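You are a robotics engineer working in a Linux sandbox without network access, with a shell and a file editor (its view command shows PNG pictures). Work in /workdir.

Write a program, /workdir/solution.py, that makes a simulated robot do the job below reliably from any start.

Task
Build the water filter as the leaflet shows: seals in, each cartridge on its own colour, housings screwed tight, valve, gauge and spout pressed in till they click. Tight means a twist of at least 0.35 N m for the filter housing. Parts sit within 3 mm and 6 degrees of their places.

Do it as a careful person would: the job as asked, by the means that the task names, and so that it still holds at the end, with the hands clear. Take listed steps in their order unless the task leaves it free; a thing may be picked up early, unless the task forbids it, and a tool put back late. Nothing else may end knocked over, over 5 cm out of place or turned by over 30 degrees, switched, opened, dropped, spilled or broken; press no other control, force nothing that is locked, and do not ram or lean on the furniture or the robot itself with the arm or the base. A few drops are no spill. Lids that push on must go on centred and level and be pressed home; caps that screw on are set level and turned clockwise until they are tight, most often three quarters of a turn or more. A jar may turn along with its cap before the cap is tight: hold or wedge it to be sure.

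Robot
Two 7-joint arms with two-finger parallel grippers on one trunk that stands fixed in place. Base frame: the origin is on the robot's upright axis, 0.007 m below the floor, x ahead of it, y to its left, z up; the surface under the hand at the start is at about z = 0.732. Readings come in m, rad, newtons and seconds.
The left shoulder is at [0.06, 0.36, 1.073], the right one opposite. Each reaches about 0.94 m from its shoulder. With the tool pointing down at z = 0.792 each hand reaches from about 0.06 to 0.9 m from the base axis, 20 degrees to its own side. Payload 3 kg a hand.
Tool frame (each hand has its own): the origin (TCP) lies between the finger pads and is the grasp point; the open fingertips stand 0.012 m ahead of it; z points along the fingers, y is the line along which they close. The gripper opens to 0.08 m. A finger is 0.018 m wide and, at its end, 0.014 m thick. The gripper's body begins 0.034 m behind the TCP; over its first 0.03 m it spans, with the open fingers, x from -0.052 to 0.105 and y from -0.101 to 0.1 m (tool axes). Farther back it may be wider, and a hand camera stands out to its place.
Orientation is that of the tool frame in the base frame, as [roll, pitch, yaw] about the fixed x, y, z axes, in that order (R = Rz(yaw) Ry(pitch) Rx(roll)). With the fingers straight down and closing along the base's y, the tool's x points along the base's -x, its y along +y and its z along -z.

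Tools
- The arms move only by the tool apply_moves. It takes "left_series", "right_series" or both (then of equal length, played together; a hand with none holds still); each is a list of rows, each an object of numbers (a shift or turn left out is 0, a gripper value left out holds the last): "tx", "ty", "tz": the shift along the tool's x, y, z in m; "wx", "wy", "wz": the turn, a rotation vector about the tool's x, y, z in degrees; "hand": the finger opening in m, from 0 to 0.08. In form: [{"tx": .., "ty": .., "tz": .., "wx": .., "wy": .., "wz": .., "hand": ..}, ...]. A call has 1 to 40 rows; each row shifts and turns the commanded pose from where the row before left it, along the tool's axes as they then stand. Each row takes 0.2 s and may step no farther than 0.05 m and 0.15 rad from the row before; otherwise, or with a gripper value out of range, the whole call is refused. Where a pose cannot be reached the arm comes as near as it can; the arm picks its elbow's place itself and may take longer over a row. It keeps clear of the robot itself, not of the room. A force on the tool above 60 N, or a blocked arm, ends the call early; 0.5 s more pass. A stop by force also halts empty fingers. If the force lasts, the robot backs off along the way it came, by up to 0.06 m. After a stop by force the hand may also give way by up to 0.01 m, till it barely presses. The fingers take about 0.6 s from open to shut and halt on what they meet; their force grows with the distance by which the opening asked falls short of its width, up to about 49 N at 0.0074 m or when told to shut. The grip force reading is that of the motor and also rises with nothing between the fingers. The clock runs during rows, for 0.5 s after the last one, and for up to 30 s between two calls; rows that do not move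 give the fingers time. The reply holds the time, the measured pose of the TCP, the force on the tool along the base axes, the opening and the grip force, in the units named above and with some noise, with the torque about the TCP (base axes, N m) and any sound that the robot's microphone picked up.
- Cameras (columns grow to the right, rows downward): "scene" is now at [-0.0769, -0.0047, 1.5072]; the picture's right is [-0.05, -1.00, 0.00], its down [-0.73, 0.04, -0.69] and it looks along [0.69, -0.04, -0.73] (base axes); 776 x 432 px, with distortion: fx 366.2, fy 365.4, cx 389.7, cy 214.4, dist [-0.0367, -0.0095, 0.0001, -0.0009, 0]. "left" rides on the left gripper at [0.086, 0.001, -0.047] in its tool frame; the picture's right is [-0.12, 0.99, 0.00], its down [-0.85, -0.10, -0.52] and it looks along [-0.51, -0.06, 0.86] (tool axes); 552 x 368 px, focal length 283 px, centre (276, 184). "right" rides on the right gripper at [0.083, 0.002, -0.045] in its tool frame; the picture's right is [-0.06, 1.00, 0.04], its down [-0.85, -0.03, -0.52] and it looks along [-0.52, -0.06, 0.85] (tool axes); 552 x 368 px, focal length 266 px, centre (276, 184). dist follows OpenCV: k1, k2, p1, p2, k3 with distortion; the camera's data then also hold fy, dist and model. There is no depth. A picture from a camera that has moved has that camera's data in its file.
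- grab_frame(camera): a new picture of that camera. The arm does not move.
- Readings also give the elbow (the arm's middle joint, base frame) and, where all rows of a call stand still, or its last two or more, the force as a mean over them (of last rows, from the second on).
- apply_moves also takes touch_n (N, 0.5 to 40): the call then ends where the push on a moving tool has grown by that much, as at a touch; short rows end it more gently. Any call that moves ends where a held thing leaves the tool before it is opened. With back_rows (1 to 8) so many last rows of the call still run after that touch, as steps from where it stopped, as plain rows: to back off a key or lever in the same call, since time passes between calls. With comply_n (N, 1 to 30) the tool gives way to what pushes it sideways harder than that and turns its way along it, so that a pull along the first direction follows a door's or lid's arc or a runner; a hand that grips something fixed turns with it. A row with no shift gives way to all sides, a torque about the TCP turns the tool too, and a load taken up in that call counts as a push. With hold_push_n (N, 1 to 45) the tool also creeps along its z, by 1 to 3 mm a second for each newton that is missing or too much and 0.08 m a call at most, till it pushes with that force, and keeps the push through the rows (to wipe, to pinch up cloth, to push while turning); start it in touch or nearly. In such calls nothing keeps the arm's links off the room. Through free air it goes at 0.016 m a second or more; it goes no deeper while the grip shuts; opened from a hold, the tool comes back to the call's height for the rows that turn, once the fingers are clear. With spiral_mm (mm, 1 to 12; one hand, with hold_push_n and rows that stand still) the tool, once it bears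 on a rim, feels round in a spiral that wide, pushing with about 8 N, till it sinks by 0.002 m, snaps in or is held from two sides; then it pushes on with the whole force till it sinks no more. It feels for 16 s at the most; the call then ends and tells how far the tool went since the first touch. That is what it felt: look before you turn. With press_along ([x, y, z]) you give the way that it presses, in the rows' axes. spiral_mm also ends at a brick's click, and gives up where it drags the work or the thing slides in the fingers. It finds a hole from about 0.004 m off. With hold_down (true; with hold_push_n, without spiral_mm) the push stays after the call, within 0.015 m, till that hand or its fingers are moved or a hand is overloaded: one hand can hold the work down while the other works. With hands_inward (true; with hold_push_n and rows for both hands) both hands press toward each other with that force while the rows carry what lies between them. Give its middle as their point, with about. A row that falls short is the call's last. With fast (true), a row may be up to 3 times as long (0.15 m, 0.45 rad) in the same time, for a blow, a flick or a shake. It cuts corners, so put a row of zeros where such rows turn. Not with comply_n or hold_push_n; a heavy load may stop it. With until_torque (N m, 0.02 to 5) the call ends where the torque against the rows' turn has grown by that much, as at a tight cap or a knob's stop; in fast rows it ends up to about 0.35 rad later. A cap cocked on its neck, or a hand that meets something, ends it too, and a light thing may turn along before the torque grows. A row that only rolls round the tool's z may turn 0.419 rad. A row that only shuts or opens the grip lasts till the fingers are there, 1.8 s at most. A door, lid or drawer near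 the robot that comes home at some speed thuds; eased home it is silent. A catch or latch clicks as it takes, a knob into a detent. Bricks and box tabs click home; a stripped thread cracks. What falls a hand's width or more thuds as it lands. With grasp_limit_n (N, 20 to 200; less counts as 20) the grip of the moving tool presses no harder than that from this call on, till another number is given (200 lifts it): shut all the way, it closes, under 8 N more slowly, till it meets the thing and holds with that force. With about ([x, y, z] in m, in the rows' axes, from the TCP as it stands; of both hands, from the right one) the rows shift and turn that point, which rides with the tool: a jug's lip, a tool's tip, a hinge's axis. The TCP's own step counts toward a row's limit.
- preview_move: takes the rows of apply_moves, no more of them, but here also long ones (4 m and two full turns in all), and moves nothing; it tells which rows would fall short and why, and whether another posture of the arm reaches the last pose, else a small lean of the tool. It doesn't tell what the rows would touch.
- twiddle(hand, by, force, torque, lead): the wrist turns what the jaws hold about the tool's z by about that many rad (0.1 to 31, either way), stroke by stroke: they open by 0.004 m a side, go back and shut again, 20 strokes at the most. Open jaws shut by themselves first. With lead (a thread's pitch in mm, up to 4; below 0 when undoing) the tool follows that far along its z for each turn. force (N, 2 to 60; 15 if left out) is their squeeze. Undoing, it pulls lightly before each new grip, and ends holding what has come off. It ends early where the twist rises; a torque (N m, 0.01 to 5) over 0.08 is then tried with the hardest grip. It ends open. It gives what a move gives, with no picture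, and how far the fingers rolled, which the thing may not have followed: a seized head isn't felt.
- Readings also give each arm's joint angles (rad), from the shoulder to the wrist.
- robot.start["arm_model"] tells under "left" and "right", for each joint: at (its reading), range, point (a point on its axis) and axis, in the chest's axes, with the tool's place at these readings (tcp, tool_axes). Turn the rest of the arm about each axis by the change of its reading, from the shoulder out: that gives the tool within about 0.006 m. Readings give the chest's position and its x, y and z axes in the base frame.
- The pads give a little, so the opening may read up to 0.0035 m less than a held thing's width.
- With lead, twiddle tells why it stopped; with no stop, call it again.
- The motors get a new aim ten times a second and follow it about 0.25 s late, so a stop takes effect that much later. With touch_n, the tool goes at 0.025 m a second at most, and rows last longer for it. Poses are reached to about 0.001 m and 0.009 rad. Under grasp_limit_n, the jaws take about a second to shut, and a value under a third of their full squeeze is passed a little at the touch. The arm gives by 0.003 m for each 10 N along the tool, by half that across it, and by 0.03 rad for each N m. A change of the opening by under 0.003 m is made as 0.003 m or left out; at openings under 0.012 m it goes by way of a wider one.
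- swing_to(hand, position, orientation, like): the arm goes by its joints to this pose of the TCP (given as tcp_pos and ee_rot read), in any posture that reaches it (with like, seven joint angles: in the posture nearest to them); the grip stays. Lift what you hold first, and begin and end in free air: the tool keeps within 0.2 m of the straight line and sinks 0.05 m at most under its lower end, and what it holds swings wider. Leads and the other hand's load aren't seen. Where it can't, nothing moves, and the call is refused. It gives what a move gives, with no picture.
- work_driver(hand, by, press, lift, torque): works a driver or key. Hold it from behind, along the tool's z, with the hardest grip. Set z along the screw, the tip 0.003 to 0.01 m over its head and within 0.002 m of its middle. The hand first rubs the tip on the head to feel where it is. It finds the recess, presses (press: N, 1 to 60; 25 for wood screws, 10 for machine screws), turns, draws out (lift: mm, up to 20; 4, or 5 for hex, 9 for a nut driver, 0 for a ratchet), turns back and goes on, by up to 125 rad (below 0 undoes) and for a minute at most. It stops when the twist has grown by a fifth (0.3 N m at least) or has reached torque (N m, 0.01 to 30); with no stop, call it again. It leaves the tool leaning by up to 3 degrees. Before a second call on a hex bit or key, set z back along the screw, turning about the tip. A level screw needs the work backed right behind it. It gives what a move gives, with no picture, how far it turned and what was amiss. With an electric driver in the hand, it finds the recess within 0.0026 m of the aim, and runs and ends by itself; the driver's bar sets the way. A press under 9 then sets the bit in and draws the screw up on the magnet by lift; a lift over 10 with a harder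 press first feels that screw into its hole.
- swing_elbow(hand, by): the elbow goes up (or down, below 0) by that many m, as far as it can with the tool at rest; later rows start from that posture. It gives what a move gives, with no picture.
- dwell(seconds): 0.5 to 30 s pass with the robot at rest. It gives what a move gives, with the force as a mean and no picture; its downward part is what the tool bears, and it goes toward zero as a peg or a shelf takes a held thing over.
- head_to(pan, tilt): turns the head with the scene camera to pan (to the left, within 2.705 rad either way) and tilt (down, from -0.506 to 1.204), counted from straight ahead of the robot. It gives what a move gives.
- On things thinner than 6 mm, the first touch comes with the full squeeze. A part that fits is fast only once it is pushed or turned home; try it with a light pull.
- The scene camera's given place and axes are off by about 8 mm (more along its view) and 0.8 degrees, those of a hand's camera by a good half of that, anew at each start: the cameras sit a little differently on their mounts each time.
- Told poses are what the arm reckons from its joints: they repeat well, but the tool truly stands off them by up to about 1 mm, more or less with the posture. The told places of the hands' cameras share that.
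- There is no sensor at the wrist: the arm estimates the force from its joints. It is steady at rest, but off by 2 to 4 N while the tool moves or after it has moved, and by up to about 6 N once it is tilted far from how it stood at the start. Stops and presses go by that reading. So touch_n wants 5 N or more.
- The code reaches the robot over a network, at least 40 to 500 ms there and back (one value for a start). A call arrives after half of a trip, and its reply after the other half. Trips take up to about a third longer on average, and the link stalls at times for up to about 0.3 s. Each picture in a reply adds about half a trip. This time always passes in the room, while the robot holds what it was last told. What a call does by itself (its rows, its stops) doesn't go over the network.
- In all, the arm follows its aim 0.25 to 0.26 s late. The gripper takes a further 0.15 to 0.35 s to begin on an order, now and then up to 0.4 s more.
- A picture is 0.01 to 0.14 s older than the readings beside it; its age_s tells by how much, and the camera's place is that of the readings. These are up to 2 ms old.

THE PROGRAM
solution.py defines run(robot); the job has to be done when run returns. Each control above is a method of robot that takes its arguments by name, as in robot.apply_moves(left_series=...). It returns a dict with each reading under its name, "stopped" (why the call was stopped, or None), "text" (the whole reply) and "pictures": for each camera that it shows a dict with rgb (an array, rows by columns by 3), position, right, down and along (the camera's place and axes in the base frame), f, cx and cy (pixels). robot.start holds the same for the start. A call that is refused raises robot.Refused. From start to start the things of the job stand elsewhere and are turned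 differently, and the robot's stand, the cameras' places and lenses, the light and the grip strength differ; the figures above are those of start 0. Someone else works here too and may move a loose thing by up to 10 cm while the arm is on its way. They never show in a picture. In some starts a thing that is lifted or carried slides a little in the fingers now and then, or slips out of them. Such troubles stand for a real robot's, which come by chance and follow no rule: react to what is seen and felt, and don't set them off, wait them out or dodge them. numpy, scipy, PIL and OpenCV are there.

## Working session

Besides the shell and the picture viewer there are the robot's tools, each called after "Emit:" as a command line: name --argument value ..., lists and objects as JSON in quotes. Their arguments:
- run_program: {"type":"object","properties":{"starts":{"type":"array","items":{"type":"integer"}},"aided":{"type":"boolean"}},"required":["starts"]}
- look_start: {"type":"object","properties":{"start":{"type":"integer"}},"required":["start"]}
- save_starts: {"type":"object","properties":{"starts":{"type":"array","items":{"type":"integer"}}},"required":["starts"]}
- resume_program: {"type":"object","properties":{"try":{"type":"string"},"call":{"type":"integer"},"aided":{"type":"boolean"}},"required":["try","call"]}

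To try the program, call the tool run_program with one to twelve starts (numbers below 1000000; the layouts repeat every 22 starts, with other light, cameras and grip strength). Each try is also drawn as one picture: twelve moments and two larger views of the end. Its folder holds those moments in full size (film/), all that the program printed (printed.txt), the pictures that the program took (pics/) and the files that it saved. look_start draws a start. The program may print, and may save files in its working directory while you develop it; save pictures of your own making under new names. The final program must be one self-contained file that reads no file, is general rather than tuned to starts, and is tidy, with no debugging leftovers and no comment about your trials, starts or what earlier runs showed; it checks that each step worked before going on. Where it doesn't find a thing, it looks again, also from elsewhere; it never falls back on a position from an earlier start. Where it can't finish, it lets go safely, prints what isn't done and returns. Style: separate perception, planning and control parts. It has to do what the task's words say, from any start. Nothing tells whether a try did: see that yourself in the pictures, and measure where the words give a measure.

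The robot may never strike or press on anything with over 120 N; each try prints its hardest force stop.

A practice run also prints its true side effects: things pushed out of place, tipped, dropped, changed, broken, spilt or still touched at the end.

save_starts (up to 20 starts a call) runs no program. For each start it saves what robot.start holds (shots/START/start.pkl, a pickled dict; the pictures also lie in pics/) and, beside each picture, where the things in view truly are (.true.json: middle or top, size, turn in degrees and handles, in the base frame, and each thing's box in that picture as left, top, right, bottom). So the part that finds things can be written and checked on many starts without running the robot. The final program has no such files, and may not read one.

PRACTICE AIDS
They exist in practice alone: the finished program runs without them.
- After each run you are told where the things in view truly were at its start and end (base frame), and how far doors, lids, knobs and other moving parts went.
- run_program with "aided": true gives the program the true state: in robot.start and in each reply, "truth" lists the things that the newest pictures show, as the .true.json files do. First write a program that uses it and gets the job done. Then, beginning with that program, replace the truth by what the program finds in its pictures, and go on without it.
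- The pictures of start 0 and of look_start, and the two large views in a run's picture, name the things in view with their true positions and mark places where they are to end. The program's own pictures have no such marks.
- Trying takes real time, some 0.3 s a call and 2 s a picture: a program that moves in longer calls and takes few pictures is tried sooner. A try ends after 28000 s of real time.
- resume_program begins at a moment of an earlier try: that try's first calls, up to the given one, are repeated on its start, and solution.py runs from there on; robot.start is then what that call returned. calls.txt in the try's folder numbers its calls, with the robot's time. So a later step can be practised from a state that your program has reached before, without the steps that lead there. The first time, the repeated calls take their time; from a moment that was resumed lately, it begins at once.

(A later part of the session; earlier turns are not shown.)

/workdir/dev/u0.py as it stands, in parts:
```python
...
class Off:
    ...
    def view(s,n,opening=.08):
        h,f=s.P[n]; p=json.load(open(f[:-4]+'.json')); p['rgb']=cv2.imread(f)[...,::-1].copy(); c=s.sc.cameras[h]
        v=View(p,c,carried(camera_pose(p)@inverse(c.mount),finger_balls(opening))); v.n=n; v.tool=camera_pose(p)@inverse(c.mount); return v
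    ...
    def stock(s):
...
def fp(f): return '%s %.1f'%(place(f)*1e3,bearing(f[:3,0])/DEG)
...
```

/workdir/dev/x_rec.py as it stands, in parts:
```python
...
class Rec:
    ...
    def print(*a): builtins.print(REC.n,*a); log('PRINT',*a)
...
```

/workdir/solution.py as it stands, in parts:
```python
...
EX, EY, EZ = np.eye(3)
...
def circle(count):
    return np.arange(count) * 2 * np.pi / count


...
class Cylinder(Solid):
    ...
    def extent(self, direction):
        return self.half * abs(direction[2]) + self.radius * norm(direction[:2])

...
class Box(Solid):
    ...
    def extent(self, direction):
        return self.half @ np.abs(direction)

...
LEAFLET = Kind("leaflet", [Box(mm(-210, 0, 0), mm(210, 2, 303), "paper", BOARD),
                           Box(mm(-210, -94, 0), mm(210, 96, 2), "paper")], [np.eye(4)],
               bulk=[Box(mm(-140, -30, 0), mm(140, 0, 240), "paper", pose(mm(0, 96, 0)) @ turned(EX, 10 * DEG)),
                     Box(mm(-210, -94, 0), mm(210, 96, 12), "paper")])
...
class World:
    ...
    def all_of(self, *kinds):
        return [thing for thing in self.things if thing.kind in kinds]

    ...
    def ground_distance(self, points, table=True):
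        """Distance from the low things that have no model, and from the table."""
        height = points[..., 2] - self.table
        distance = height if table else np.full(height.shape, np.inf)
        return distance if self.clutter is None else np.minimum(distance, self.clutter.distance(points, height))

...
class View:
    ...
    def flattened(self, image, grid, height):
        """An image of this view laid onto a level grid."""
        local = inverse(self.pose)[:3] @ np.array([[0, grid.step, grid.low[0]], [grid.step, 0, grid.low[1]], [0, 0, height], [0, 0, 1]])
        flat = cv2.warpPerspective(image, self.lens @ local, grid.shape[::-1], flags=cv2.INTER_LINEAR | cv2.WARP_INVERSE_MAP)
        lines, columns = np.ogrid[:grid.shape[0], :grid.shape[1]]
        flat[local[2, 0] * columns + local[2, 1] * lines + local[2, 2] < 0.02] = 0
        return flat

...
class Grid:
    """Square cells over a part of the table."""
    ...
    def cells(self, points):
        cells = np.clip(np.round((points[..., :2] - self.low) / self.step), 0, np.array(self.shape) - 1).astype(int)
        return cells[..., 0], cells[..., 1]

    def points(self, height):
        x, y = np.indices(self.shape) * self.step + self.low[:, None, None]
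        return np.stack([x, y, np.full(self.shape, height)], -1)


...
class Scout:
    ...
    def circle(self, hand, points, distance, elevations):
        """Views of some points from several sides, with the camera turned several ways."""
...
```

Emit:
run_program --starts '[257,259,260,261,262,271,277,280]'

```text
start 257: the program ran to its end; ended at 1273 s after 665 calls; force stops 0; side effects: none; picture: runs/069_start257/film.png
truly, at the start (base frame, m): filter base middle [0.543, 0.058, 0.754], turned 18.0 degrees; red seal middle [0.742, 0.064, 0.745], turned -33.0 degrees; white sediment cartridge middle [0.586, 0.277, 0.779], turned -166.0 degrees; red seal middle [0.745, -0.012, 0.745], turned -165.0 degrees; black carbon cartridge middle [0.561, 0.192, 0.779], turned 76.0 degrees; red seal middle [0.744, -0.105, 0.745], turned -167.0 degrees; orange mineral cartridge middle [0.686, 0.246, 0.779], turned -83.0 degrees; filter housing middle [0.595, -0.102, 0.757], turned 99.0 degrees; filter housing middle [0.461, -0.284, 0.757], turned 48.0 degrees; filter housing middle [0.739, -0.196, 0.757], turned 73.0 degrees; inlet valve middle [0.678, -0.365, 0.737], turned 42.0 degrees; pressure gauge middle [0.568, -0.202, 0.742], turned -44.0 degrees; swan neck spout middle [0.767, -0.318, 0.812], turned -93.0 degrees; cardamom cup middle [0.54, 0.336, 0.746], turned -1.0 degrees; chilli cup middle [0.629, 0.366, 0.746], turned 7.0 degrees; mustard seed cup middle [0.554, 0.431, 0.746], turned -105.0 degrees
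truly, at the end (base frame, m): filter base middle [0.542, 0.061, 0.754], turned 12.0 degrees; white sediment cartridge middle [0.452, 0.065, 0.807], turned 156.0 degrees; red seal middle [0.621, 0.1, 0.759], turned 76.0 degrees; black carbon cartridge middle [0.537, 0.083, 0.807], turned 59.0 degrees; orange mineral cartridge middle [0.622, 0.101, 0.807], turned -107.0 degrees; filter housing middle [0.453, 0.065, 0.825], turned 176.0 degrees; filter housing middle [0.621, 0.1, 0.825], turned -159.0 degrees; filter housing middle [0.537, 0.083, 0.825], turned -163.0 degrees; inlet valve middle [0.431, -0.007, 0.783], turned 10.0 degrees; pressure gauge middle [0.508, 0.009, 0.779], turned 11.0 degrees; swan neck spout middle [0.69, 0.047, 0.835], turned 11.0 degrees
The water filter is built.

start 259: the program ran to its end; ended at 1385 s after 750 calls; force stops 0; side effects: none; picture: runs/069_start259/film.png
truly, at the start (base frame, m): filter base middle [0.681, 0.189, 0.752], turned -84.0 degrees; red seal middle [0.786, 0.301, 0.743], turned 29.0 degrees; white sediment cartridge middle [0.825, 0.477, 0.777], turned 7.0 degrees; red seal middle [0.795, 0.223, 0.743], turned 166.0 degrees; black carbon cartridge middle [0.437, 0.286, 0.777], turned -145.0 degrees; red seal middle [0.798, 0.135, 0.743], turned -9.0 degrees; orange mineral cartridge middle [0.616, 0.382, 0.777], turned 32.0 degrees; filter housing middle [0.626, -0.044, 0.755], turned 58.0 degrees; filter housing middle [0.493, 0.114, 0.755], turned 157.0 degrees; filter housing middle [0.503, -0.059, 0.755], turned 18.0 degrees; inlet valve middle [0.866, -0.225, 0.735], turned 57.0 degrees; pressure gauge middle [0.789, -0.001, 0.74], turned -57.0 degrees; swan neck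 spout middle [0.905, -0.093, 0.81], turned -69.0 degrees; cardamom cup middle [0.564, 0.46, 0.744], turned 24.0 degrees; mustard seed cup middle [0.532, 0.549, 0.744], turned -90.0 degrees; dried ginger cup middle [0.406, 0.589, 0.744], turned 93.0 degrees
truly, at the end (base frame, m): filter base middle [0.682, 0.189, 0.752], turned -84.0 degrees; red seal middle [0.703, 0.192, 0.757], turned -29.0 degrees; white sediment cartridge middle [0.695, 0.277, 0.805], turned -11.0 degrees; black carbon cartridge middle [0.703, 0.191, 0.805], turned 35.0 degrees; orange mineral cartridge middle [0.712, 0.105, 0.805], turned 4.0 degrees; filter housing middle [0.712, 0.105, 0.823], turned -171.0 degrees; filter housing middle [0.695, 0.276, 0.823], turned -26.0 degrees; filter housing middle [0.703, 0.191, 0.823], turned 144.0 degrees; inlet valve middle [0.625, 0.306, 0.781], turned -85.0 degrees; pressure gauge middle [0.633, 0.227, 0.777], turned -84.0 degrees; swan neck spout middle [0.652, 0.042, 0.833], turned -84.0 degrees
white cartridge: the white cartridge slipped out of the fingers
The water filter is built.

start 260: the program ran to its end; ended at 1616 s after 702 calls; force stops 0; side effects: none; picture: runs/069_start260/film.png
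truly, at the start (base frame, m): filter base middle [0.484, 0.163, 0.741], turned -17.0 degrees; red seal middle [0.716, 0.19, 0.732], turned -15.0 degrees; white sediment cartridge middle [0.594, 0.327, 0.766], turned 53.0 degrees; red seal middle [0.714, 0.105, 0.732], turned -22.0 degrees; black carbon cartridge middle [0.751, 0.28, 0.766], turned 26.0 degrees; red seal middle [0.708, 0.013, 0.732], turned -166.0 degrees; orange mineral cartridge middle [0.667, 0.326, 0.766], turned 112.0 degrees; filter housing middle [0.632, -0.047, 0.744], turned 70.0 degrees; filter housing middle [0.439, -0.258, 0.744], turned -77.0 degrees; filter housing middle [0.819, -0.106, 0.78], turned 152.0 degrees; inlet valve middle [0.428, -0.033, 0.724], turned -170.0 degrees; pressure gauge middle [0.738, -0.075, 0.733], turned 93.0 degrees; swan neck spout middle [0.746, -0.222, 0.799], turned -90.0 degrees; cardamom cup middle [0.593, 0.399, 0.733], turned 51.0 degrees; seal rest middle [0.715, 0.101, 0.723], turned -93.0 degrees; fittings block middle [0.675, -0.191, 0.727], turned -90.0 degrees
truly, at the end (base frame, m): filter base middle [0.48, 0.173, 0.741], turned -41.0 degrees; white sediment cartridge middle [0.43, 0.245, 0.794], turned -89.0 degrees; black carbon cartridge middle [0.495, 0.189, 0.794], turned -107.0 degrees; orange mineral cartridge middle [0.56, 0.133, 0.794], turned 65.0 degrees; filter housing middle [0.43, 0.246, 0.812], turned -36.0 degrees; filter housing middle [0.495, 0.189, 0.812], turned -82.0 degrees; filter housing middle [0.56, 0.133, 0.812], turned -121.0 degrees; inlet valve middle [0.359, 0.22, 0.771], turned -41.0 degrees; pressure gauge middle [0.419, 0.168, 0.766], turned -41.0 degrees; swan neck spout middle [0.559, 0.046, 0.822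], turned -41.0 degrees
gauge: the gauge is not where it was
The water filter is built.

start 261: the program ran to its end; ended at 2292 s after 1087 calls; force stops 0; side effects: none; picture: runs/069_start261/film.png
truly, at the start (base frame, m): filter base middle [0.758, -0.08, 0.744], turned 118.0 degrees; red seal middle [0.617, -0.176, 0.735], turned 22.0 degrees; white sediment cartridge middle [0.763, -0.267, 0.769], turned 164.0 degrees; red seal middle [0.602, -0.101, 0.735], turned 7.0 degrees; black carbon cartridge middle [0.878, 0.035, 0.769], turned 151.0 degrees; red seal middle [0.583, -0.01, 0.735], turned -153.0 degrees; orange mineral cartridge middle [0.68, -0.3, 0.769], turned -179.0 degrees; filter housing middle [0.688, 0.13, 0.747], turned 107.0 degrees; filter housing middle [0.927, 0.124, 0.747], turned -92.0 degrees; filter housing middle [0.527, 0.351, 0.747], turned 106.0 degrees; inlet valve middle [0.861, 0.224, 0.727], turned -123.0 degrees; pressure gauge middle [0.569, 0.107, 0.732], turned 18.0 degrees; swan neck spout middle [0.547, 0.245, 0.802], turned 95.0 degrees; leaflet middle [0.465, -0.153, 0.852], turned 99.0 degrees; fittings block middle [0.62, 0.22, 0.73], turned 95.0 degrees; seal rest middle [0.601, -0.096, 0.726], turned 102.0 degrees
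truly, at the end (base frame, m): filter base middle [0.751, 0.037, 0.744], turned 42.0 degrees; white sediment cartridge middle [0.672, -0.004, 0.797], turned 91.0 degrees; black carbon cartridge middle [0.736, 0.054, 0.797], turned 53.0 degrees; red seal middle [0.672, -0.004, 0.749], turned 88.0 degrees; orange mineral cartridge middle [0.801, 0.11, 0.797], turned 137.0 degrees; filter housing middle [0.8, 0.11, 0.815], turned -28.0 degrees; filter housing middle [0.736, 0.053, 0.815], turned -101.0 degrees; filter housing middle [0.672, -0.004, 0.815], turned -19.0 degrees; inlet valve middle [0.688, -0.077, 0.774], turned 41.0 degrees; pressure gauge middle [0.748, -0.025, 0.769], turned 42.0 degrees; swan neck spout middle [0.882, 0.058, 0.826], turned -55.0 degrees; kitchen towel middle [0.334, -0.802, 0.855], its own corners [[0.261, -0.908, 0.855], [0.435, -0.877, 0.855], [0.405, -0.702, 0.855], [0.231, -0.733, 0.855]], 100% lying open
housing at the black spigot: the housing is not where it was
spout: no hand can turn the spout
spout: no hand can turn the spout
spout: no hand can turn the spout
spout: no hand can turn the spout
spout: no hand can turn the spout
spout: no hand can turn the spout
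spout: no hand can turn the spout
spout: no hand can turn the spout
Stopped: the spout could not be fitted.
Not done: spout.

start 262: the program ran to its end; ended at 1493 s after 762 calls; force stops 0; side effects: none; picture: runs/069_start262/film.png
truly, at the start (base frame, m): filter base middle [0.878, -0.162, 0.749], turned -77.0 degrees; red seal middle [0.545, -0.316, 0.74], turned 177.0 degrees; white sediment cartridge middle [0.521, -0.41, 0.774], turned 55.0 degrees; red seal middle [0.54, -0.234, 0.74], turned 15.0 degrees; black carbon cartridge middle [0.637, -0.295, 0.774], turned -179.0 degrees; red seal middle [0.529, -0.151, 0.74], turned -167.0 degrees; orange mineral cartridge middle [0.702, -0.17, 0.774], turned 78.0 degrees; filter housing middle [0.753, 0.065, 0.752], turned 174.0 degrees; filter housing middle [0.632, -0.068, 0.752], turned 39.0 degrees; filter housing middle [0.383, 0.087, 0.752], turned -117.0 degrees; inlet valve middle [0.484, -0.038, 0.732], turned -57.0 degrees; pressure gauge middle [0.674, 0.193, 0.737], turned -111.0 degrees; swan neck spout middle [0.497, 0.077, 0.807], turned 110.0 degrees; fittings block middle [0.574, 0.072, 0.735], turned 110.0 degrees; seal rest middle [0.537, -0.232, 0.731], turned 94.0 degrees; turmeric cup middle [0.533, -0.495, 0.741], turned 17.0 degrees
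truly, at the end (base frame, m): filter base middle [0.808, -0.299, 0.749], turned -84.0 degrees; white sediment cartridge middle [0.82, -0.211, 0.802], turned 65.0 degrees; black carbon cartridge middle [0.829, -0.297, 0.802], turned 169.0 degrees; orange mineral cartridge middle [0.839, -0.383, 0.802], turned 60.0 degrees; filter housing middle [0.839, -0.382, 0.82], turned 12.0 degrees; filter housing middle [0.82, -0.211, 0.82], turned 25.0 degrees; filter housing middle [0.829, -0.297, 0.82], turned 99.0 degrees; inlet valve middle [0.75, -0.182, 0.779], turned -84.0 degrees; pressure gauge middle [0.759, -0.261, 0.774], turned -84.0 degrees; swan neck spout middle [0.779, -0.446, 0.83], turned -85.0 degrees
The water filter is built.

start 271: the program ran to its end; ended at 1389 s after 746 calls; force stops 0; side effects: none; picture: runs/069_start271/film.png
truly, at the start (base frame, m): filter base middle [0.706, -0.168, 0.754], turned 78.0 degrees; red seal middle [0.571, -0.271, 0.745], turned -2.0 degrees; white sediment cartridge middle [0.459, -0.43, 0.779], turned 79.0 degrees; red seal middle [0.572, -0.187, 0.745], turned -172.0 degrees; black carbon cartridge middle [0.811, -0.203, 0.779], turned 144.0 degrees; red seal middle [0.569, -0.102, 0.745], turned -11.0 degrees; orange mineral cartridge middle [0.578, -0.355, 0.779], turned -11.0 degrees; filter housing middle [0.851, -0.067, 0.757], turned 9.0 degrees; filter housing middle [0.634, 0.303, 0.757], turned 99.0 degrees; filter housing middle [0.385, 0.172, 0.757], turned -78.0 degrees; inlet valve middle [0.738, 0.108, 0.737], turned -87.0 degrees; pressure gauge middle [0.824, 0.088, 0.742], turned -59.0 degrees; swan neck spout middle [0.499, 0.154, 0.812], turned 108.0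 degrees; fittings block middle [0.575, 0.146, 0.74], turned 108.0 degrees; turmeric cup middle [0.543, -0.444, 0.746], turned 52.0 degrees; leaflet middle [0.396, -0.145, 0.862], turned 93.0 degrees
truly, at the end (base frame, m): filter base middle [0.699, -0.166, 0.754], turned 83.0 degrees; white sediment cartridge middle [0.666, -0.249, 0.807], turned -84.0 degrees; black carbon cartridge middle [0.677, -0.164, 0.807], turned 163.0 degrees; red seal middle [0.677, -0.164, 0.759], turned -71.0 degrees; orange mineral cartridge middle [0.689, -0.078, 0.807], turned 18.0 degrees; filter housing middle [0.677, -0.164, 0.825], turned -168.0 degrees; filter housing middle [0.688, -0.078, 0.825], turned -13.0 degrees; filter housing middle [0.666, -0.249, 0.825], turned 170.0 degrees; inlet valve middle [0.727, -0.294, 0.784], turned 83.0 degrees; pressure gauge middle [0.737, -0.215, 0.779], turned 83.0 degrees; swan neck spout middle [0.761, -0.03, 0.835], turned 83.0 degrees; leaflet middle [0.4, -0.718, 0.862], turned 95.0 degrees
The water filter is built.

start 277: the program ran to its end; ended at 123 s after 48 calls; force stops 1, the hardest at 125 N; side effects: none; picture: runs/069_start277/film.png
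truly, at the start (base frame, m): filter base middle [0.788, -0.051, 0.758], turned 121.0 degrees; red seal middle [0.702, -0.176, 0.749], turned 32.0 degrees; white sediment cartridge middle [0.92, 0.098, 0.783], turned 178.0 degrees; red seal middle [0.658, -0.099, 0.749], turned -119.0 degrees; black carbon cartridge middle [0.944, -0.161, 0.783], turned -109.0 degrees; red seal middle [0.624, -0.02, 0.749], turned -168.0 degrees; orange mineral cartridge middle [0.737, -0.262, 0.783], turned 31.0 degrees; filter housing middle [0.895, 0.184, 0.762], turned 78.0 degrees; filter housing middle [0.695, 0.108, 0.762], turned 120.0 degrees; filter housing middle [0.581, 0.076, 0.797], turned 16.0 degrees; inlet valve middle [0.658, 0.323, 0.741], turned -145.0 degrees; pressure gauge middle [0.752, 0.275, 0.746], turned 163.0 degrees; swan neck spout middle [0.571, 0.249, 0.816], turned 94.0 degrees; leaflet middle [0.541, -0.245, 0.866], turned 106.0 degrees; fittings block middle [0.643, 0.222, 0.744], turned 94.0 degrees; seal rest middle [0.66, -0.098, 0.74], turned 117.0 degrees
truly, at the end (base frame, m): filter base middle [0.788, -0.051, 0.758], turned 121.0 degrees; red seal middle [0.702, -0.176, 0.749], turned 32.0 degrees; white sediment cartridge middle [0.92, 0.098, 0.783], turned 178.0 degrees; red seal middle [0.658, -0.099, 0.749], turned -119.0 degrees; black carbon cartridge middle [0.944, -0.161, 0.783], turned -109.0 degrees; red seal middle [0.624, -0.02, 0.749], turned -168.0 degrees; orange mineral cartridge middle [0.737, -0.262, 0.783], turned 31.0 degrees; filter housing middle [0.895, 0.184, 0.762], turned 78.0 degrees; filter housing middle [0.695, 0.108, 0.762], turned 120.0 degrees; filter housing middle [0.581, 0.076, 0.797], turned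 16.0 degrees; inlet valve middle [0.658, 0.323, 0.741], turned -145.0 degrees; pressure gauge middle [0.752, 0.275, 0.746], turned 163.0 degrees; swan neck spout middle [0.571, 0.249, 0.816], turned 94.0 degrees
Stopped: the right arm was stopped on its way: stopped (right hand): the force on the tool passed its limit at 125 N (the readings are from after the stop); the commanded pose is now the measured one.
Not done: seal at the black spigot, seal at the white spigot, seal at the orange spigot, black cartridge, white cartridge, orange cartridge, housing at the black spigot, housing at the white spigot, housing at the orange spigot, valve, gauge, spout.

start 280: the program ran to its end; ended at 1747 s after 802 calls; force stops 1, the hardest at 60 N; side effects: none; picture: runs/069_start280/film.png
truly, at the start (base frame, m): filter base middle [0.785, -0.292, 0.743], turned 3.0 degrees; red seal middle [0.606, -0.341, 0.734], turned 6.0 degrees; white sediment cartridge middle [0.803, -0.423, 0.768], turned -172.0 degrees; red seal middle [0.581, -0.268, 0.734], turned -129.0 degrees; black carbon cartridge middle [0.518, -0.341, 0.768], turned -94.0 degrees; red seal middle [0.553, -0.184, 0.734], turned 37.0 degrees; orange mineral cartridge middle [0.666, -0.406, 0.768], turned -137.0 degrees; filter housing middle [0.844, 0.034, 0.746], turned -136.0 degrees; filter housing middle [0.693, -0.025, 0.746], turned 40.0 degrees; filter housing middle [0.313, 0.122, 0.746], turned 171.0 degrees; inlet valve middle [0.739, 0.212, 0.725], turned -117.0 degrees; pressure gauge middle [0.687, -0.154, 0.731], turned -163.0 degrees; swan neck spout middle [0.514, 0.112, 0.8], turned 108.0 degrees; leaflet middle [0.353, -0.193, 0.85], turned 92.0 degrees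; turmeric cup middle [0.557, -0.471, 0.735], turned 81.0 degrees; seal rest middle [0.579, -0.264, 0.725], turned 110.0 degrees
truly, at the end (base frame, m): filter base middle [0.766, -0.257, 0.743], turned 44.0 degrees; white sediment cartridge middle [0.689, -0.301, 0.796], turned -152.0 degrees; red seal middle [0.813, -0.181, 0.748], turned -48.0 degrees; black carbon cartridge middle [0.751, -0.241, 0.796], turned -89.0 degrees; orange mineral cartridge middle [0.813, -0.182, 0.796], turned -114.0 degrees; filter housing middle [0.813, -0.181, 0.814], turned -76.0 degrees; filter housing middle [0.689, -0.301, 0.814], turned 146.0 degrees; filter housing middle [0.751, -0.241, 0.814], turned 172.0 degrees; inlet valve middle [0.708, -0.374, 0.772], turned 44.0 degrees; swan neck spout middle [0.899, -0.19, 0.824], turned 44.0 degrees; leaflet middle [0.371, -0.743, 0.85], turned 92.0 degrees
The water filter is built.
```

```bash
cd /workdir && sed -n 24,50p runs/069_start277/calls.txt | tr '\n' ';' ; ls runs/069_start277/film runs/069_start277/pics/*.png | tr '\n' ' ' | sed 's#runs/069_start277/pics/##g'
```

```text
24 41.6 s grab_frame;25 44.4 s swing_to;26 46.7 s swing_to;27 46.9 s grab_frame;28 79.8 s swing_to;29 80.0 s grab_frame;30 84.2 s swing_to;31 84.4 s grab_frame;32 86.8 s swing_to;33 87.0 s grab_frame;34 89.4 s swing_to;35 91.7 s swing_to;36 94.2 s swing_to;37 96.6 s swing_to;38 96.8 s grab_frame;39 102.0 s swing_to;40 102.2 s grab_frame;41 104.6 s swing_to;42 104.8 s grab_frame;43 109.4 s apply_moves;44 111.3 s swing_to;45 114.2 s swing_to;46 117.3 s swing_to;47 120.5 s swing_to;48 122.7 s swing_to;000_left.png 000_right.png 000_scene.png 004_left.png 007_left.png 011_left.png 014_left.png 018_left.png 022_right.png 024_right.png 028_right.png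 030_right.png 034_right.png 037_right.png 039_right.png 042_right.png 048_left.png 051_left.png 053_left.png  runs/069_start277/film: 00_0s.png 01_5s.png 02_20s.png 03_26s.png 04_32s.png 05_39s.png 06_80s.png 07_87s.png 08_94s.png 09_102s.png 10_117s.png 11_123s.png 
```

View /workdir/runs/069_start277/film.png

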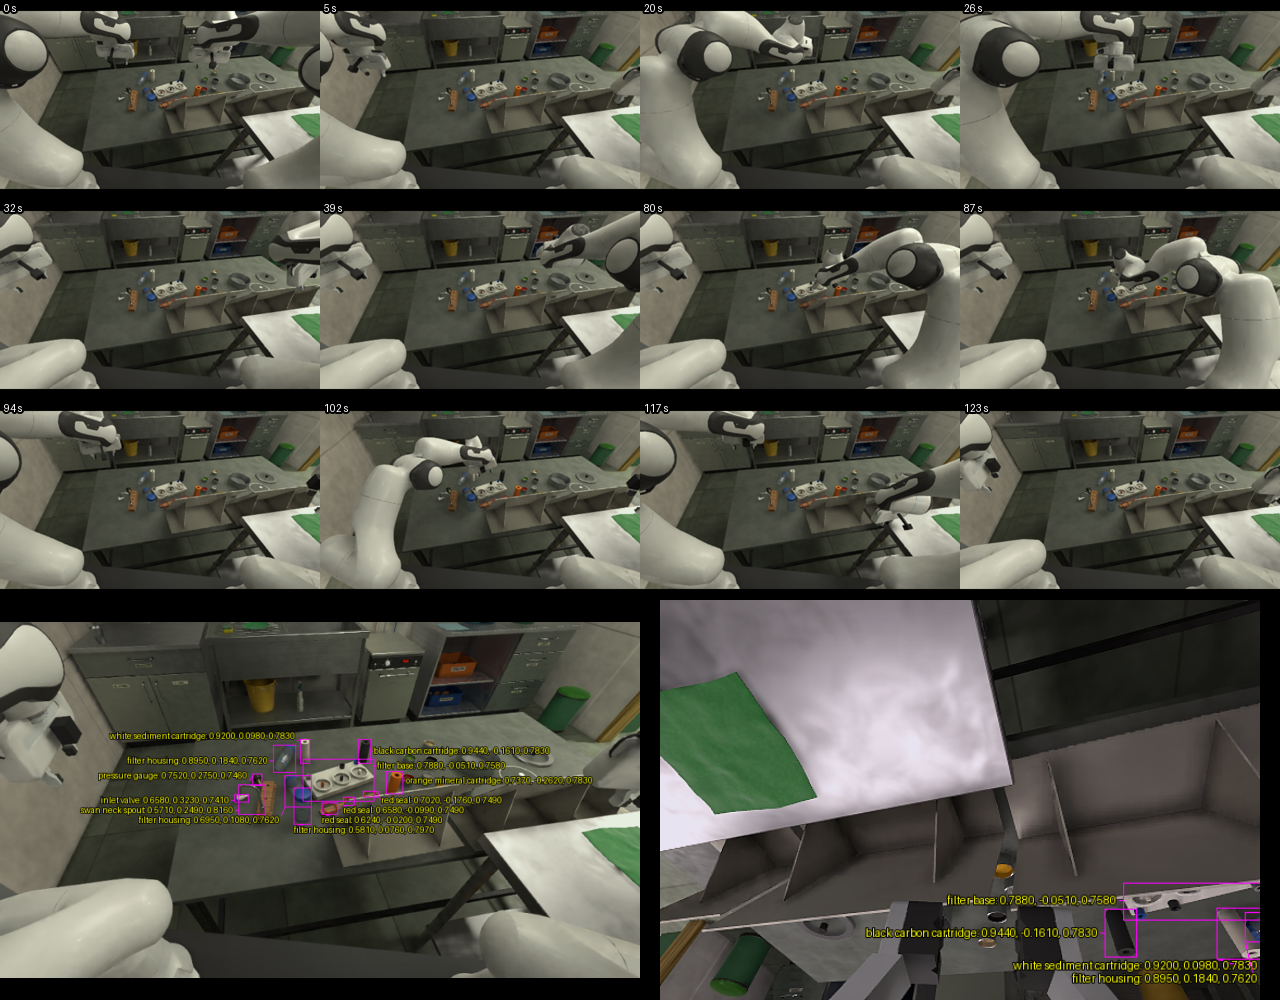

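Emit:
save_starts --starts '[277,261]'

```text
shots/277: start.pkl, pics/000_scene.true.json, pics/000_right.true.json, pics/000_left.true.json
shots/261: start.pkl, pics/000_scene.true.json, pics/000_right.true.json, pics/000_left.true.json
```

```bash
cd /workdir && cat dev/probe.py && cp dev/probe.py solution.py && cat > dev/v3.py <<'EOF'
exec(open('/workdir/dev/u0.py').read())
ims=[]
for run in sys.argv[1:]:
    o=Off(run); o.stock(); w=o.w; V=[o.view(n) for n in list(o.P)[:10]]
    g=Grid((-.1,-1.1),(1.2,1.0),.004); P=g.points(w.table)
    print(run,w.table,[(t.kind.name,fp(t.pose)) for t in w.all_of(LEAFLET)])
    im=np.zeros(g.shape+(3,),np.uint8)
    for v in [V[i] for i in (0,2,3,7,8,1,4,9,6,5)]:
        f=v.flattened(np.clip(v.rgb/v.camera.grey*80,1,255).astype(np.uint8),g,w.table+.135); m=f.max(-1)>0; im[m]=f[m][...,::-1]
    for h,c in ((.02,(0,255,255)),(.1,(0,0,255))):
        m=(w.ground_distance(P+h*EZ,False)<=0).astype(np.uint8); im[cv2.morphologyEx(m,cv2.MORPH_GRADIENT,np.ones((2,2)))>0]=c
    m=(w.extent.find_simplex(P[...,:2])>=0).astype(np.uint8); im[cv2.morphologyEx(m,cv2.MORPH_GRADIENT,np.ones((2,2)))>0]=(0,255,0)
    for x in np.arange(0,1.2,.2):
        for y in np.arange(-1,1,.2):
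            i,j=g.cells(np.array([x,y])); cv2.circle(im,(int(j),int(i)),4 if abs(x)+abs(y)<.01 else 1,(255,0,255),-1)
    ims.append(im[::-1,::-1])
cv2.imwrite('dev/a.png',np.hstack(ims))
EOF
OMP_NUM_THREADS=1 python dev/v3.py 069_start277 & (sleep 1; cd /workdir; OMP_NUM_THREADS=1 python -c "
exec(open('/workdir/dev/u0.py').read()); Off('069_start261').stock()"); wait; cd /workdir; OMP_NUM_THREADS=1 python dev/v3.py 069_start277 054_start228
```

```text
import pickle
def run(robot):
    s=robot.start; pickle.dump({k:v for k,v in s.items() if k!='pictures'},open('probe.pkl','wb'))
    print([l for l in s['text'].split('\n') if not l.startswith(('left','chest','head'))])
    robot.grab_frame(camera='right')
    raise SystemExit('probe only')
069_start277 0.7339462060848867 [('leaflet', '[ 541.593 -245.153  733.946] 106.5'), ('leaflet', '[ 286.336 -628.573  733.946] -164.9')]
069_start277 0.7339462060848867 [('leaflet', '[ 541.593 -245.153  733.946] 106.5'), ('leaflet', '[ 286.336 -628.573  733.946] -164.9')]
054_start228 0.731637143051108 [('leaflet', '[ 420.38  -178.035  731.637] 94.8'), ('leaflet', '[ 425.915 -700.914  731.637] 88.7')]
```

View /workdir/dev/a.png

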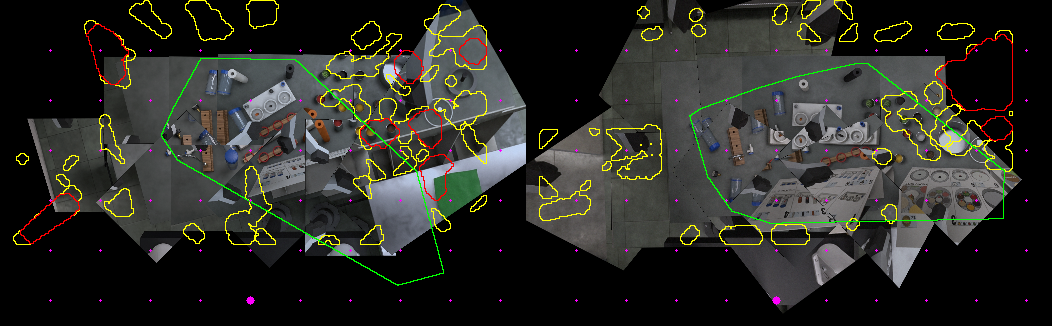

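Emit:
resume_program --try "069_start277" --call 46

```text
start 277: the program crashed; ended at 118 s after 1 calls; force stops 1, the hardest at 125 N; side effects: none; picture: runs/071_start277/film.png
truly, at the start (base frame, m): filter base middle [0.788, -0.051, 0.758], turned 121.0 degrees; red seal middle [0.702, -0.176, 0.749], turned 32.0 degrees; white sediment cartridge middle [0.92, 0.098, 0.783], turned 178.0 degrees; red seal middle [0.658, -0.099, 0.749], turned -119.0 degrees; black carbon cartridge middle [0.944, -0.161, 0.783], turned -109.0 degrees; red seal middle [0.624, -0.02, 0.749], turned -168.0 degrees; orange mineral cartridge middle [0.737, -0.262, 0.783], turned 31.0 degrees; filter housing middle [0.895, 0.184, 0.762], turned 78.0 degrees; filter housing middle [0.695, 0.108, 0.762], turned 120.0 degrees; filter housing middle [0.581, 0.076, 0.797], turned 16.0 degrees; inlet valve middle [0.658, 0.323, 0.741], turned -145.0 degrees; pressure gauge middle [0.752, 0.275, 0.746], turned 163.0 degrees; swan neck spout middle [0.571, 0.249, 0.816], turned 94.0 degrees; leaflet middle [0.541, -0.245, 0.866], turned 106.0 degrees; fittings block middle [0.643, 0.222, 0.744], turned 94.0 degrees; seal rest middle [0.66, -0.098, 0.74], turned 117.0 degrees
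truly, at the end (base frame, m): filter base middle [0.788, -0.051, 0.758], turned 121.0 degrees; red seal middle [0.702, -0.176, 0.749], turned 32.0 degrees; white sediment cartridge middle [0.92, 0.098, 0.783], turned 178.0 degrees; red seal middle [0.658, -0.099, 0.749], turned -119.0 degrees; black carbon cartridge middle [0.944, -0.161, 0.783], turned -109.0 degrees; red seal middle [0.624, -0.02, 0.749], turned -168.0 degrees; orange mineral cartridge middle [0.737, -0.262, 0.783], turned 31.0 degrees; filter housing middle [0.895, 0.184, 0.762], turned 78.0 degrees; filter housing middle [0.695, 0.108, 0.762], turned 120.0 degrees; filter housing middle [0.581, 0.076, 0.797], turned 16.0 degrees; inlet valve middle [0.658, 0.323, 0.741], turned -145.0 degrees; pressure gauge middle [0.752, 0.275, 0.746], turned 163.0 degrees; swan neck spout middle [0.571, 0.249, 0.816], turned 94.0 degrees; leaflet middle [0.541, -0.245, 0.866], turned 106.0 degrees; leaflet middle [0.635, -0.678, 0.866], turned 105.0 degrees; turmeric cup middle [0.759, -0.451, 0.75], turned 111.0 degrees
['t: 117.3', 'right_tcp_pos: [0.4054, -0.4492, 0.8832]', 'right_ee_rot: [3.091, -0.148, -2.756]', 'right_contact_force: [0.4, 2.2, 1.4]', 'right_ft_torque: [-0.04, -0.11, -0.02]', 'right_width: 0.0224', 'right_grip_force: 0.1', 'right_joint angles: [-0.234, -0.126, -0.007, 2.761, -0.077, 0.658, -0.559]', 'right_elbow: [0.1009, -0.3699, 1.397]', 'stops so far: 1, the hardest at 125 N']
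probe only
```

```bash
cd /workdir && python dev/build.py && python -c "import runpy; runpy.run_path('solution.py')" && python dev/lint.py | tail -1 && cmp solution.py data/solution_068.py && wc -l src/*.py && cat src/f_world.py
```

```text
2982 lines
[]
   332 src/a_geom.py
   127 src/b_models.py
   300 src/c_things.py
    83 src/f_world.py
   403 src/g_views.py
   256 src/h_search.py
   252 src/m_planning.py
   295 src/n_moves.py
   162 src/t_rig.py
   367 src/u_scout.py
   405 src/v_skills.py
  2982 total


class World:
    """What is known of the table and the things on it."""

    def __init__(self, table, things=()):
        self.table, self.things, self.clutter, self.extent = table, list(things), None, None
        self.mounted = {}

    def all_of(self, *kinds):
        return [thing for thing in self.things if thing.kind in kinds]

    def loose(self, *kinds):
        return [thing for thing in self.all_of(*kinds) if thing not in self.mounted]

    def forget(self, thing):
        self.things = [known for known in self.things if known is not thing]

    @property
    def base(self):
        return self.all_of(BASE)[0]

    def set_table(self, height):
        """Corrects the table's height, and with it that of all things."""
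        for thing in self.things:
            thing.pose = raised(thing.pose, height - self.table)
        self.table = height

    def mount(self, thing):
        """From now on the thing goes wherever the base goes."""
        self.mounted[thing] = inverse(self.base.pose) @ thing.pose

    def move_base(self, frame):
        self.base.pose = frame
        self.follow_base()

    def follow_base(self):
        for thing, frame in self.mounted.items():
            thing.pose = self.base.pose @ frame

    def assembly(self):
        """The base with the tall parts that sit on it, as a kind of its own."""
        parts = [solid.moved(frame) for thing, frame in self.mounted.items() if thing.kind in BARRELS for solid in thing.kind.solids]
        return Kind("assembly", BASE.solids + parts, BASE.rests)

    def mark_extent(self):
        """Notes the area between the things as a part of the table that is surely there."""
        self.extent = Delaunay(np.vstack([apply(thing.pose, thing.kind.corners)[:, :2] for thing in self.things]))

    def on_table(self, points):
        """Tells for each point whether it lies well within the known part of the table."""
        return (self.extent.find_simplex((points[..., None, :] + 0.04 * heading(circle(8)))[..., :2]) >= 0).all(-1)

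    def ground_distance(self, points, table=True):
        """Distance from the low things that have no model, and from the table."""
        height = points[..., 2] - self.table
        distance = height if table else np.full(height.shape, np.inf)
        return distance if self.clutter is None else np.minimum(distance, self.clutter.distance(points, height))

    def visible(self, points, eyes, balls, slack):
        """Tells for each point whether nothing known hides it from its eye; slack is the depth to which it may lie in a body."""
        depth, _ = cast(self.things, eyes, points - eyes)
        return (depth > 1 - slack / norm(points - eyes)) & ~hidden_by_balls(eyes, points, balls)


def cast(things, eyes, rays, through=None):
    """For each ray the parameter at which it meets the first solid, and the number of that solid's colour.

    The rays pass through the clear parts of one thing only.
    """
    eyes, along = np.broadcast_to(eyes, rays.shape), unit(rays)
    depth, colour = np.full(len(rays), np.inf), np.zeros(len(rays), int)
    for thing in things:
        offset = thing.middle - eyes
        near = np.nonzero((offset * offset).sum(1) - (offset * along).sum(1) ** 2 < thing.kind.reach ** 2)[0]
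        local = inverse(thing.pose)
        origin, ray = apply(local, eyes[near]), rays[near] @ local[:3, :3].T
        for solid in thing.looks if len(near) else ():
            if solid.colour != "clear" or thing is not through:
                hit = solid.first_hit(origin, ray)
                first = hit < depth[near]
                depth[near[first]], colour[near[first]] = hit[first], COLOURS.index(solid.colour)
    return depth, colour
```

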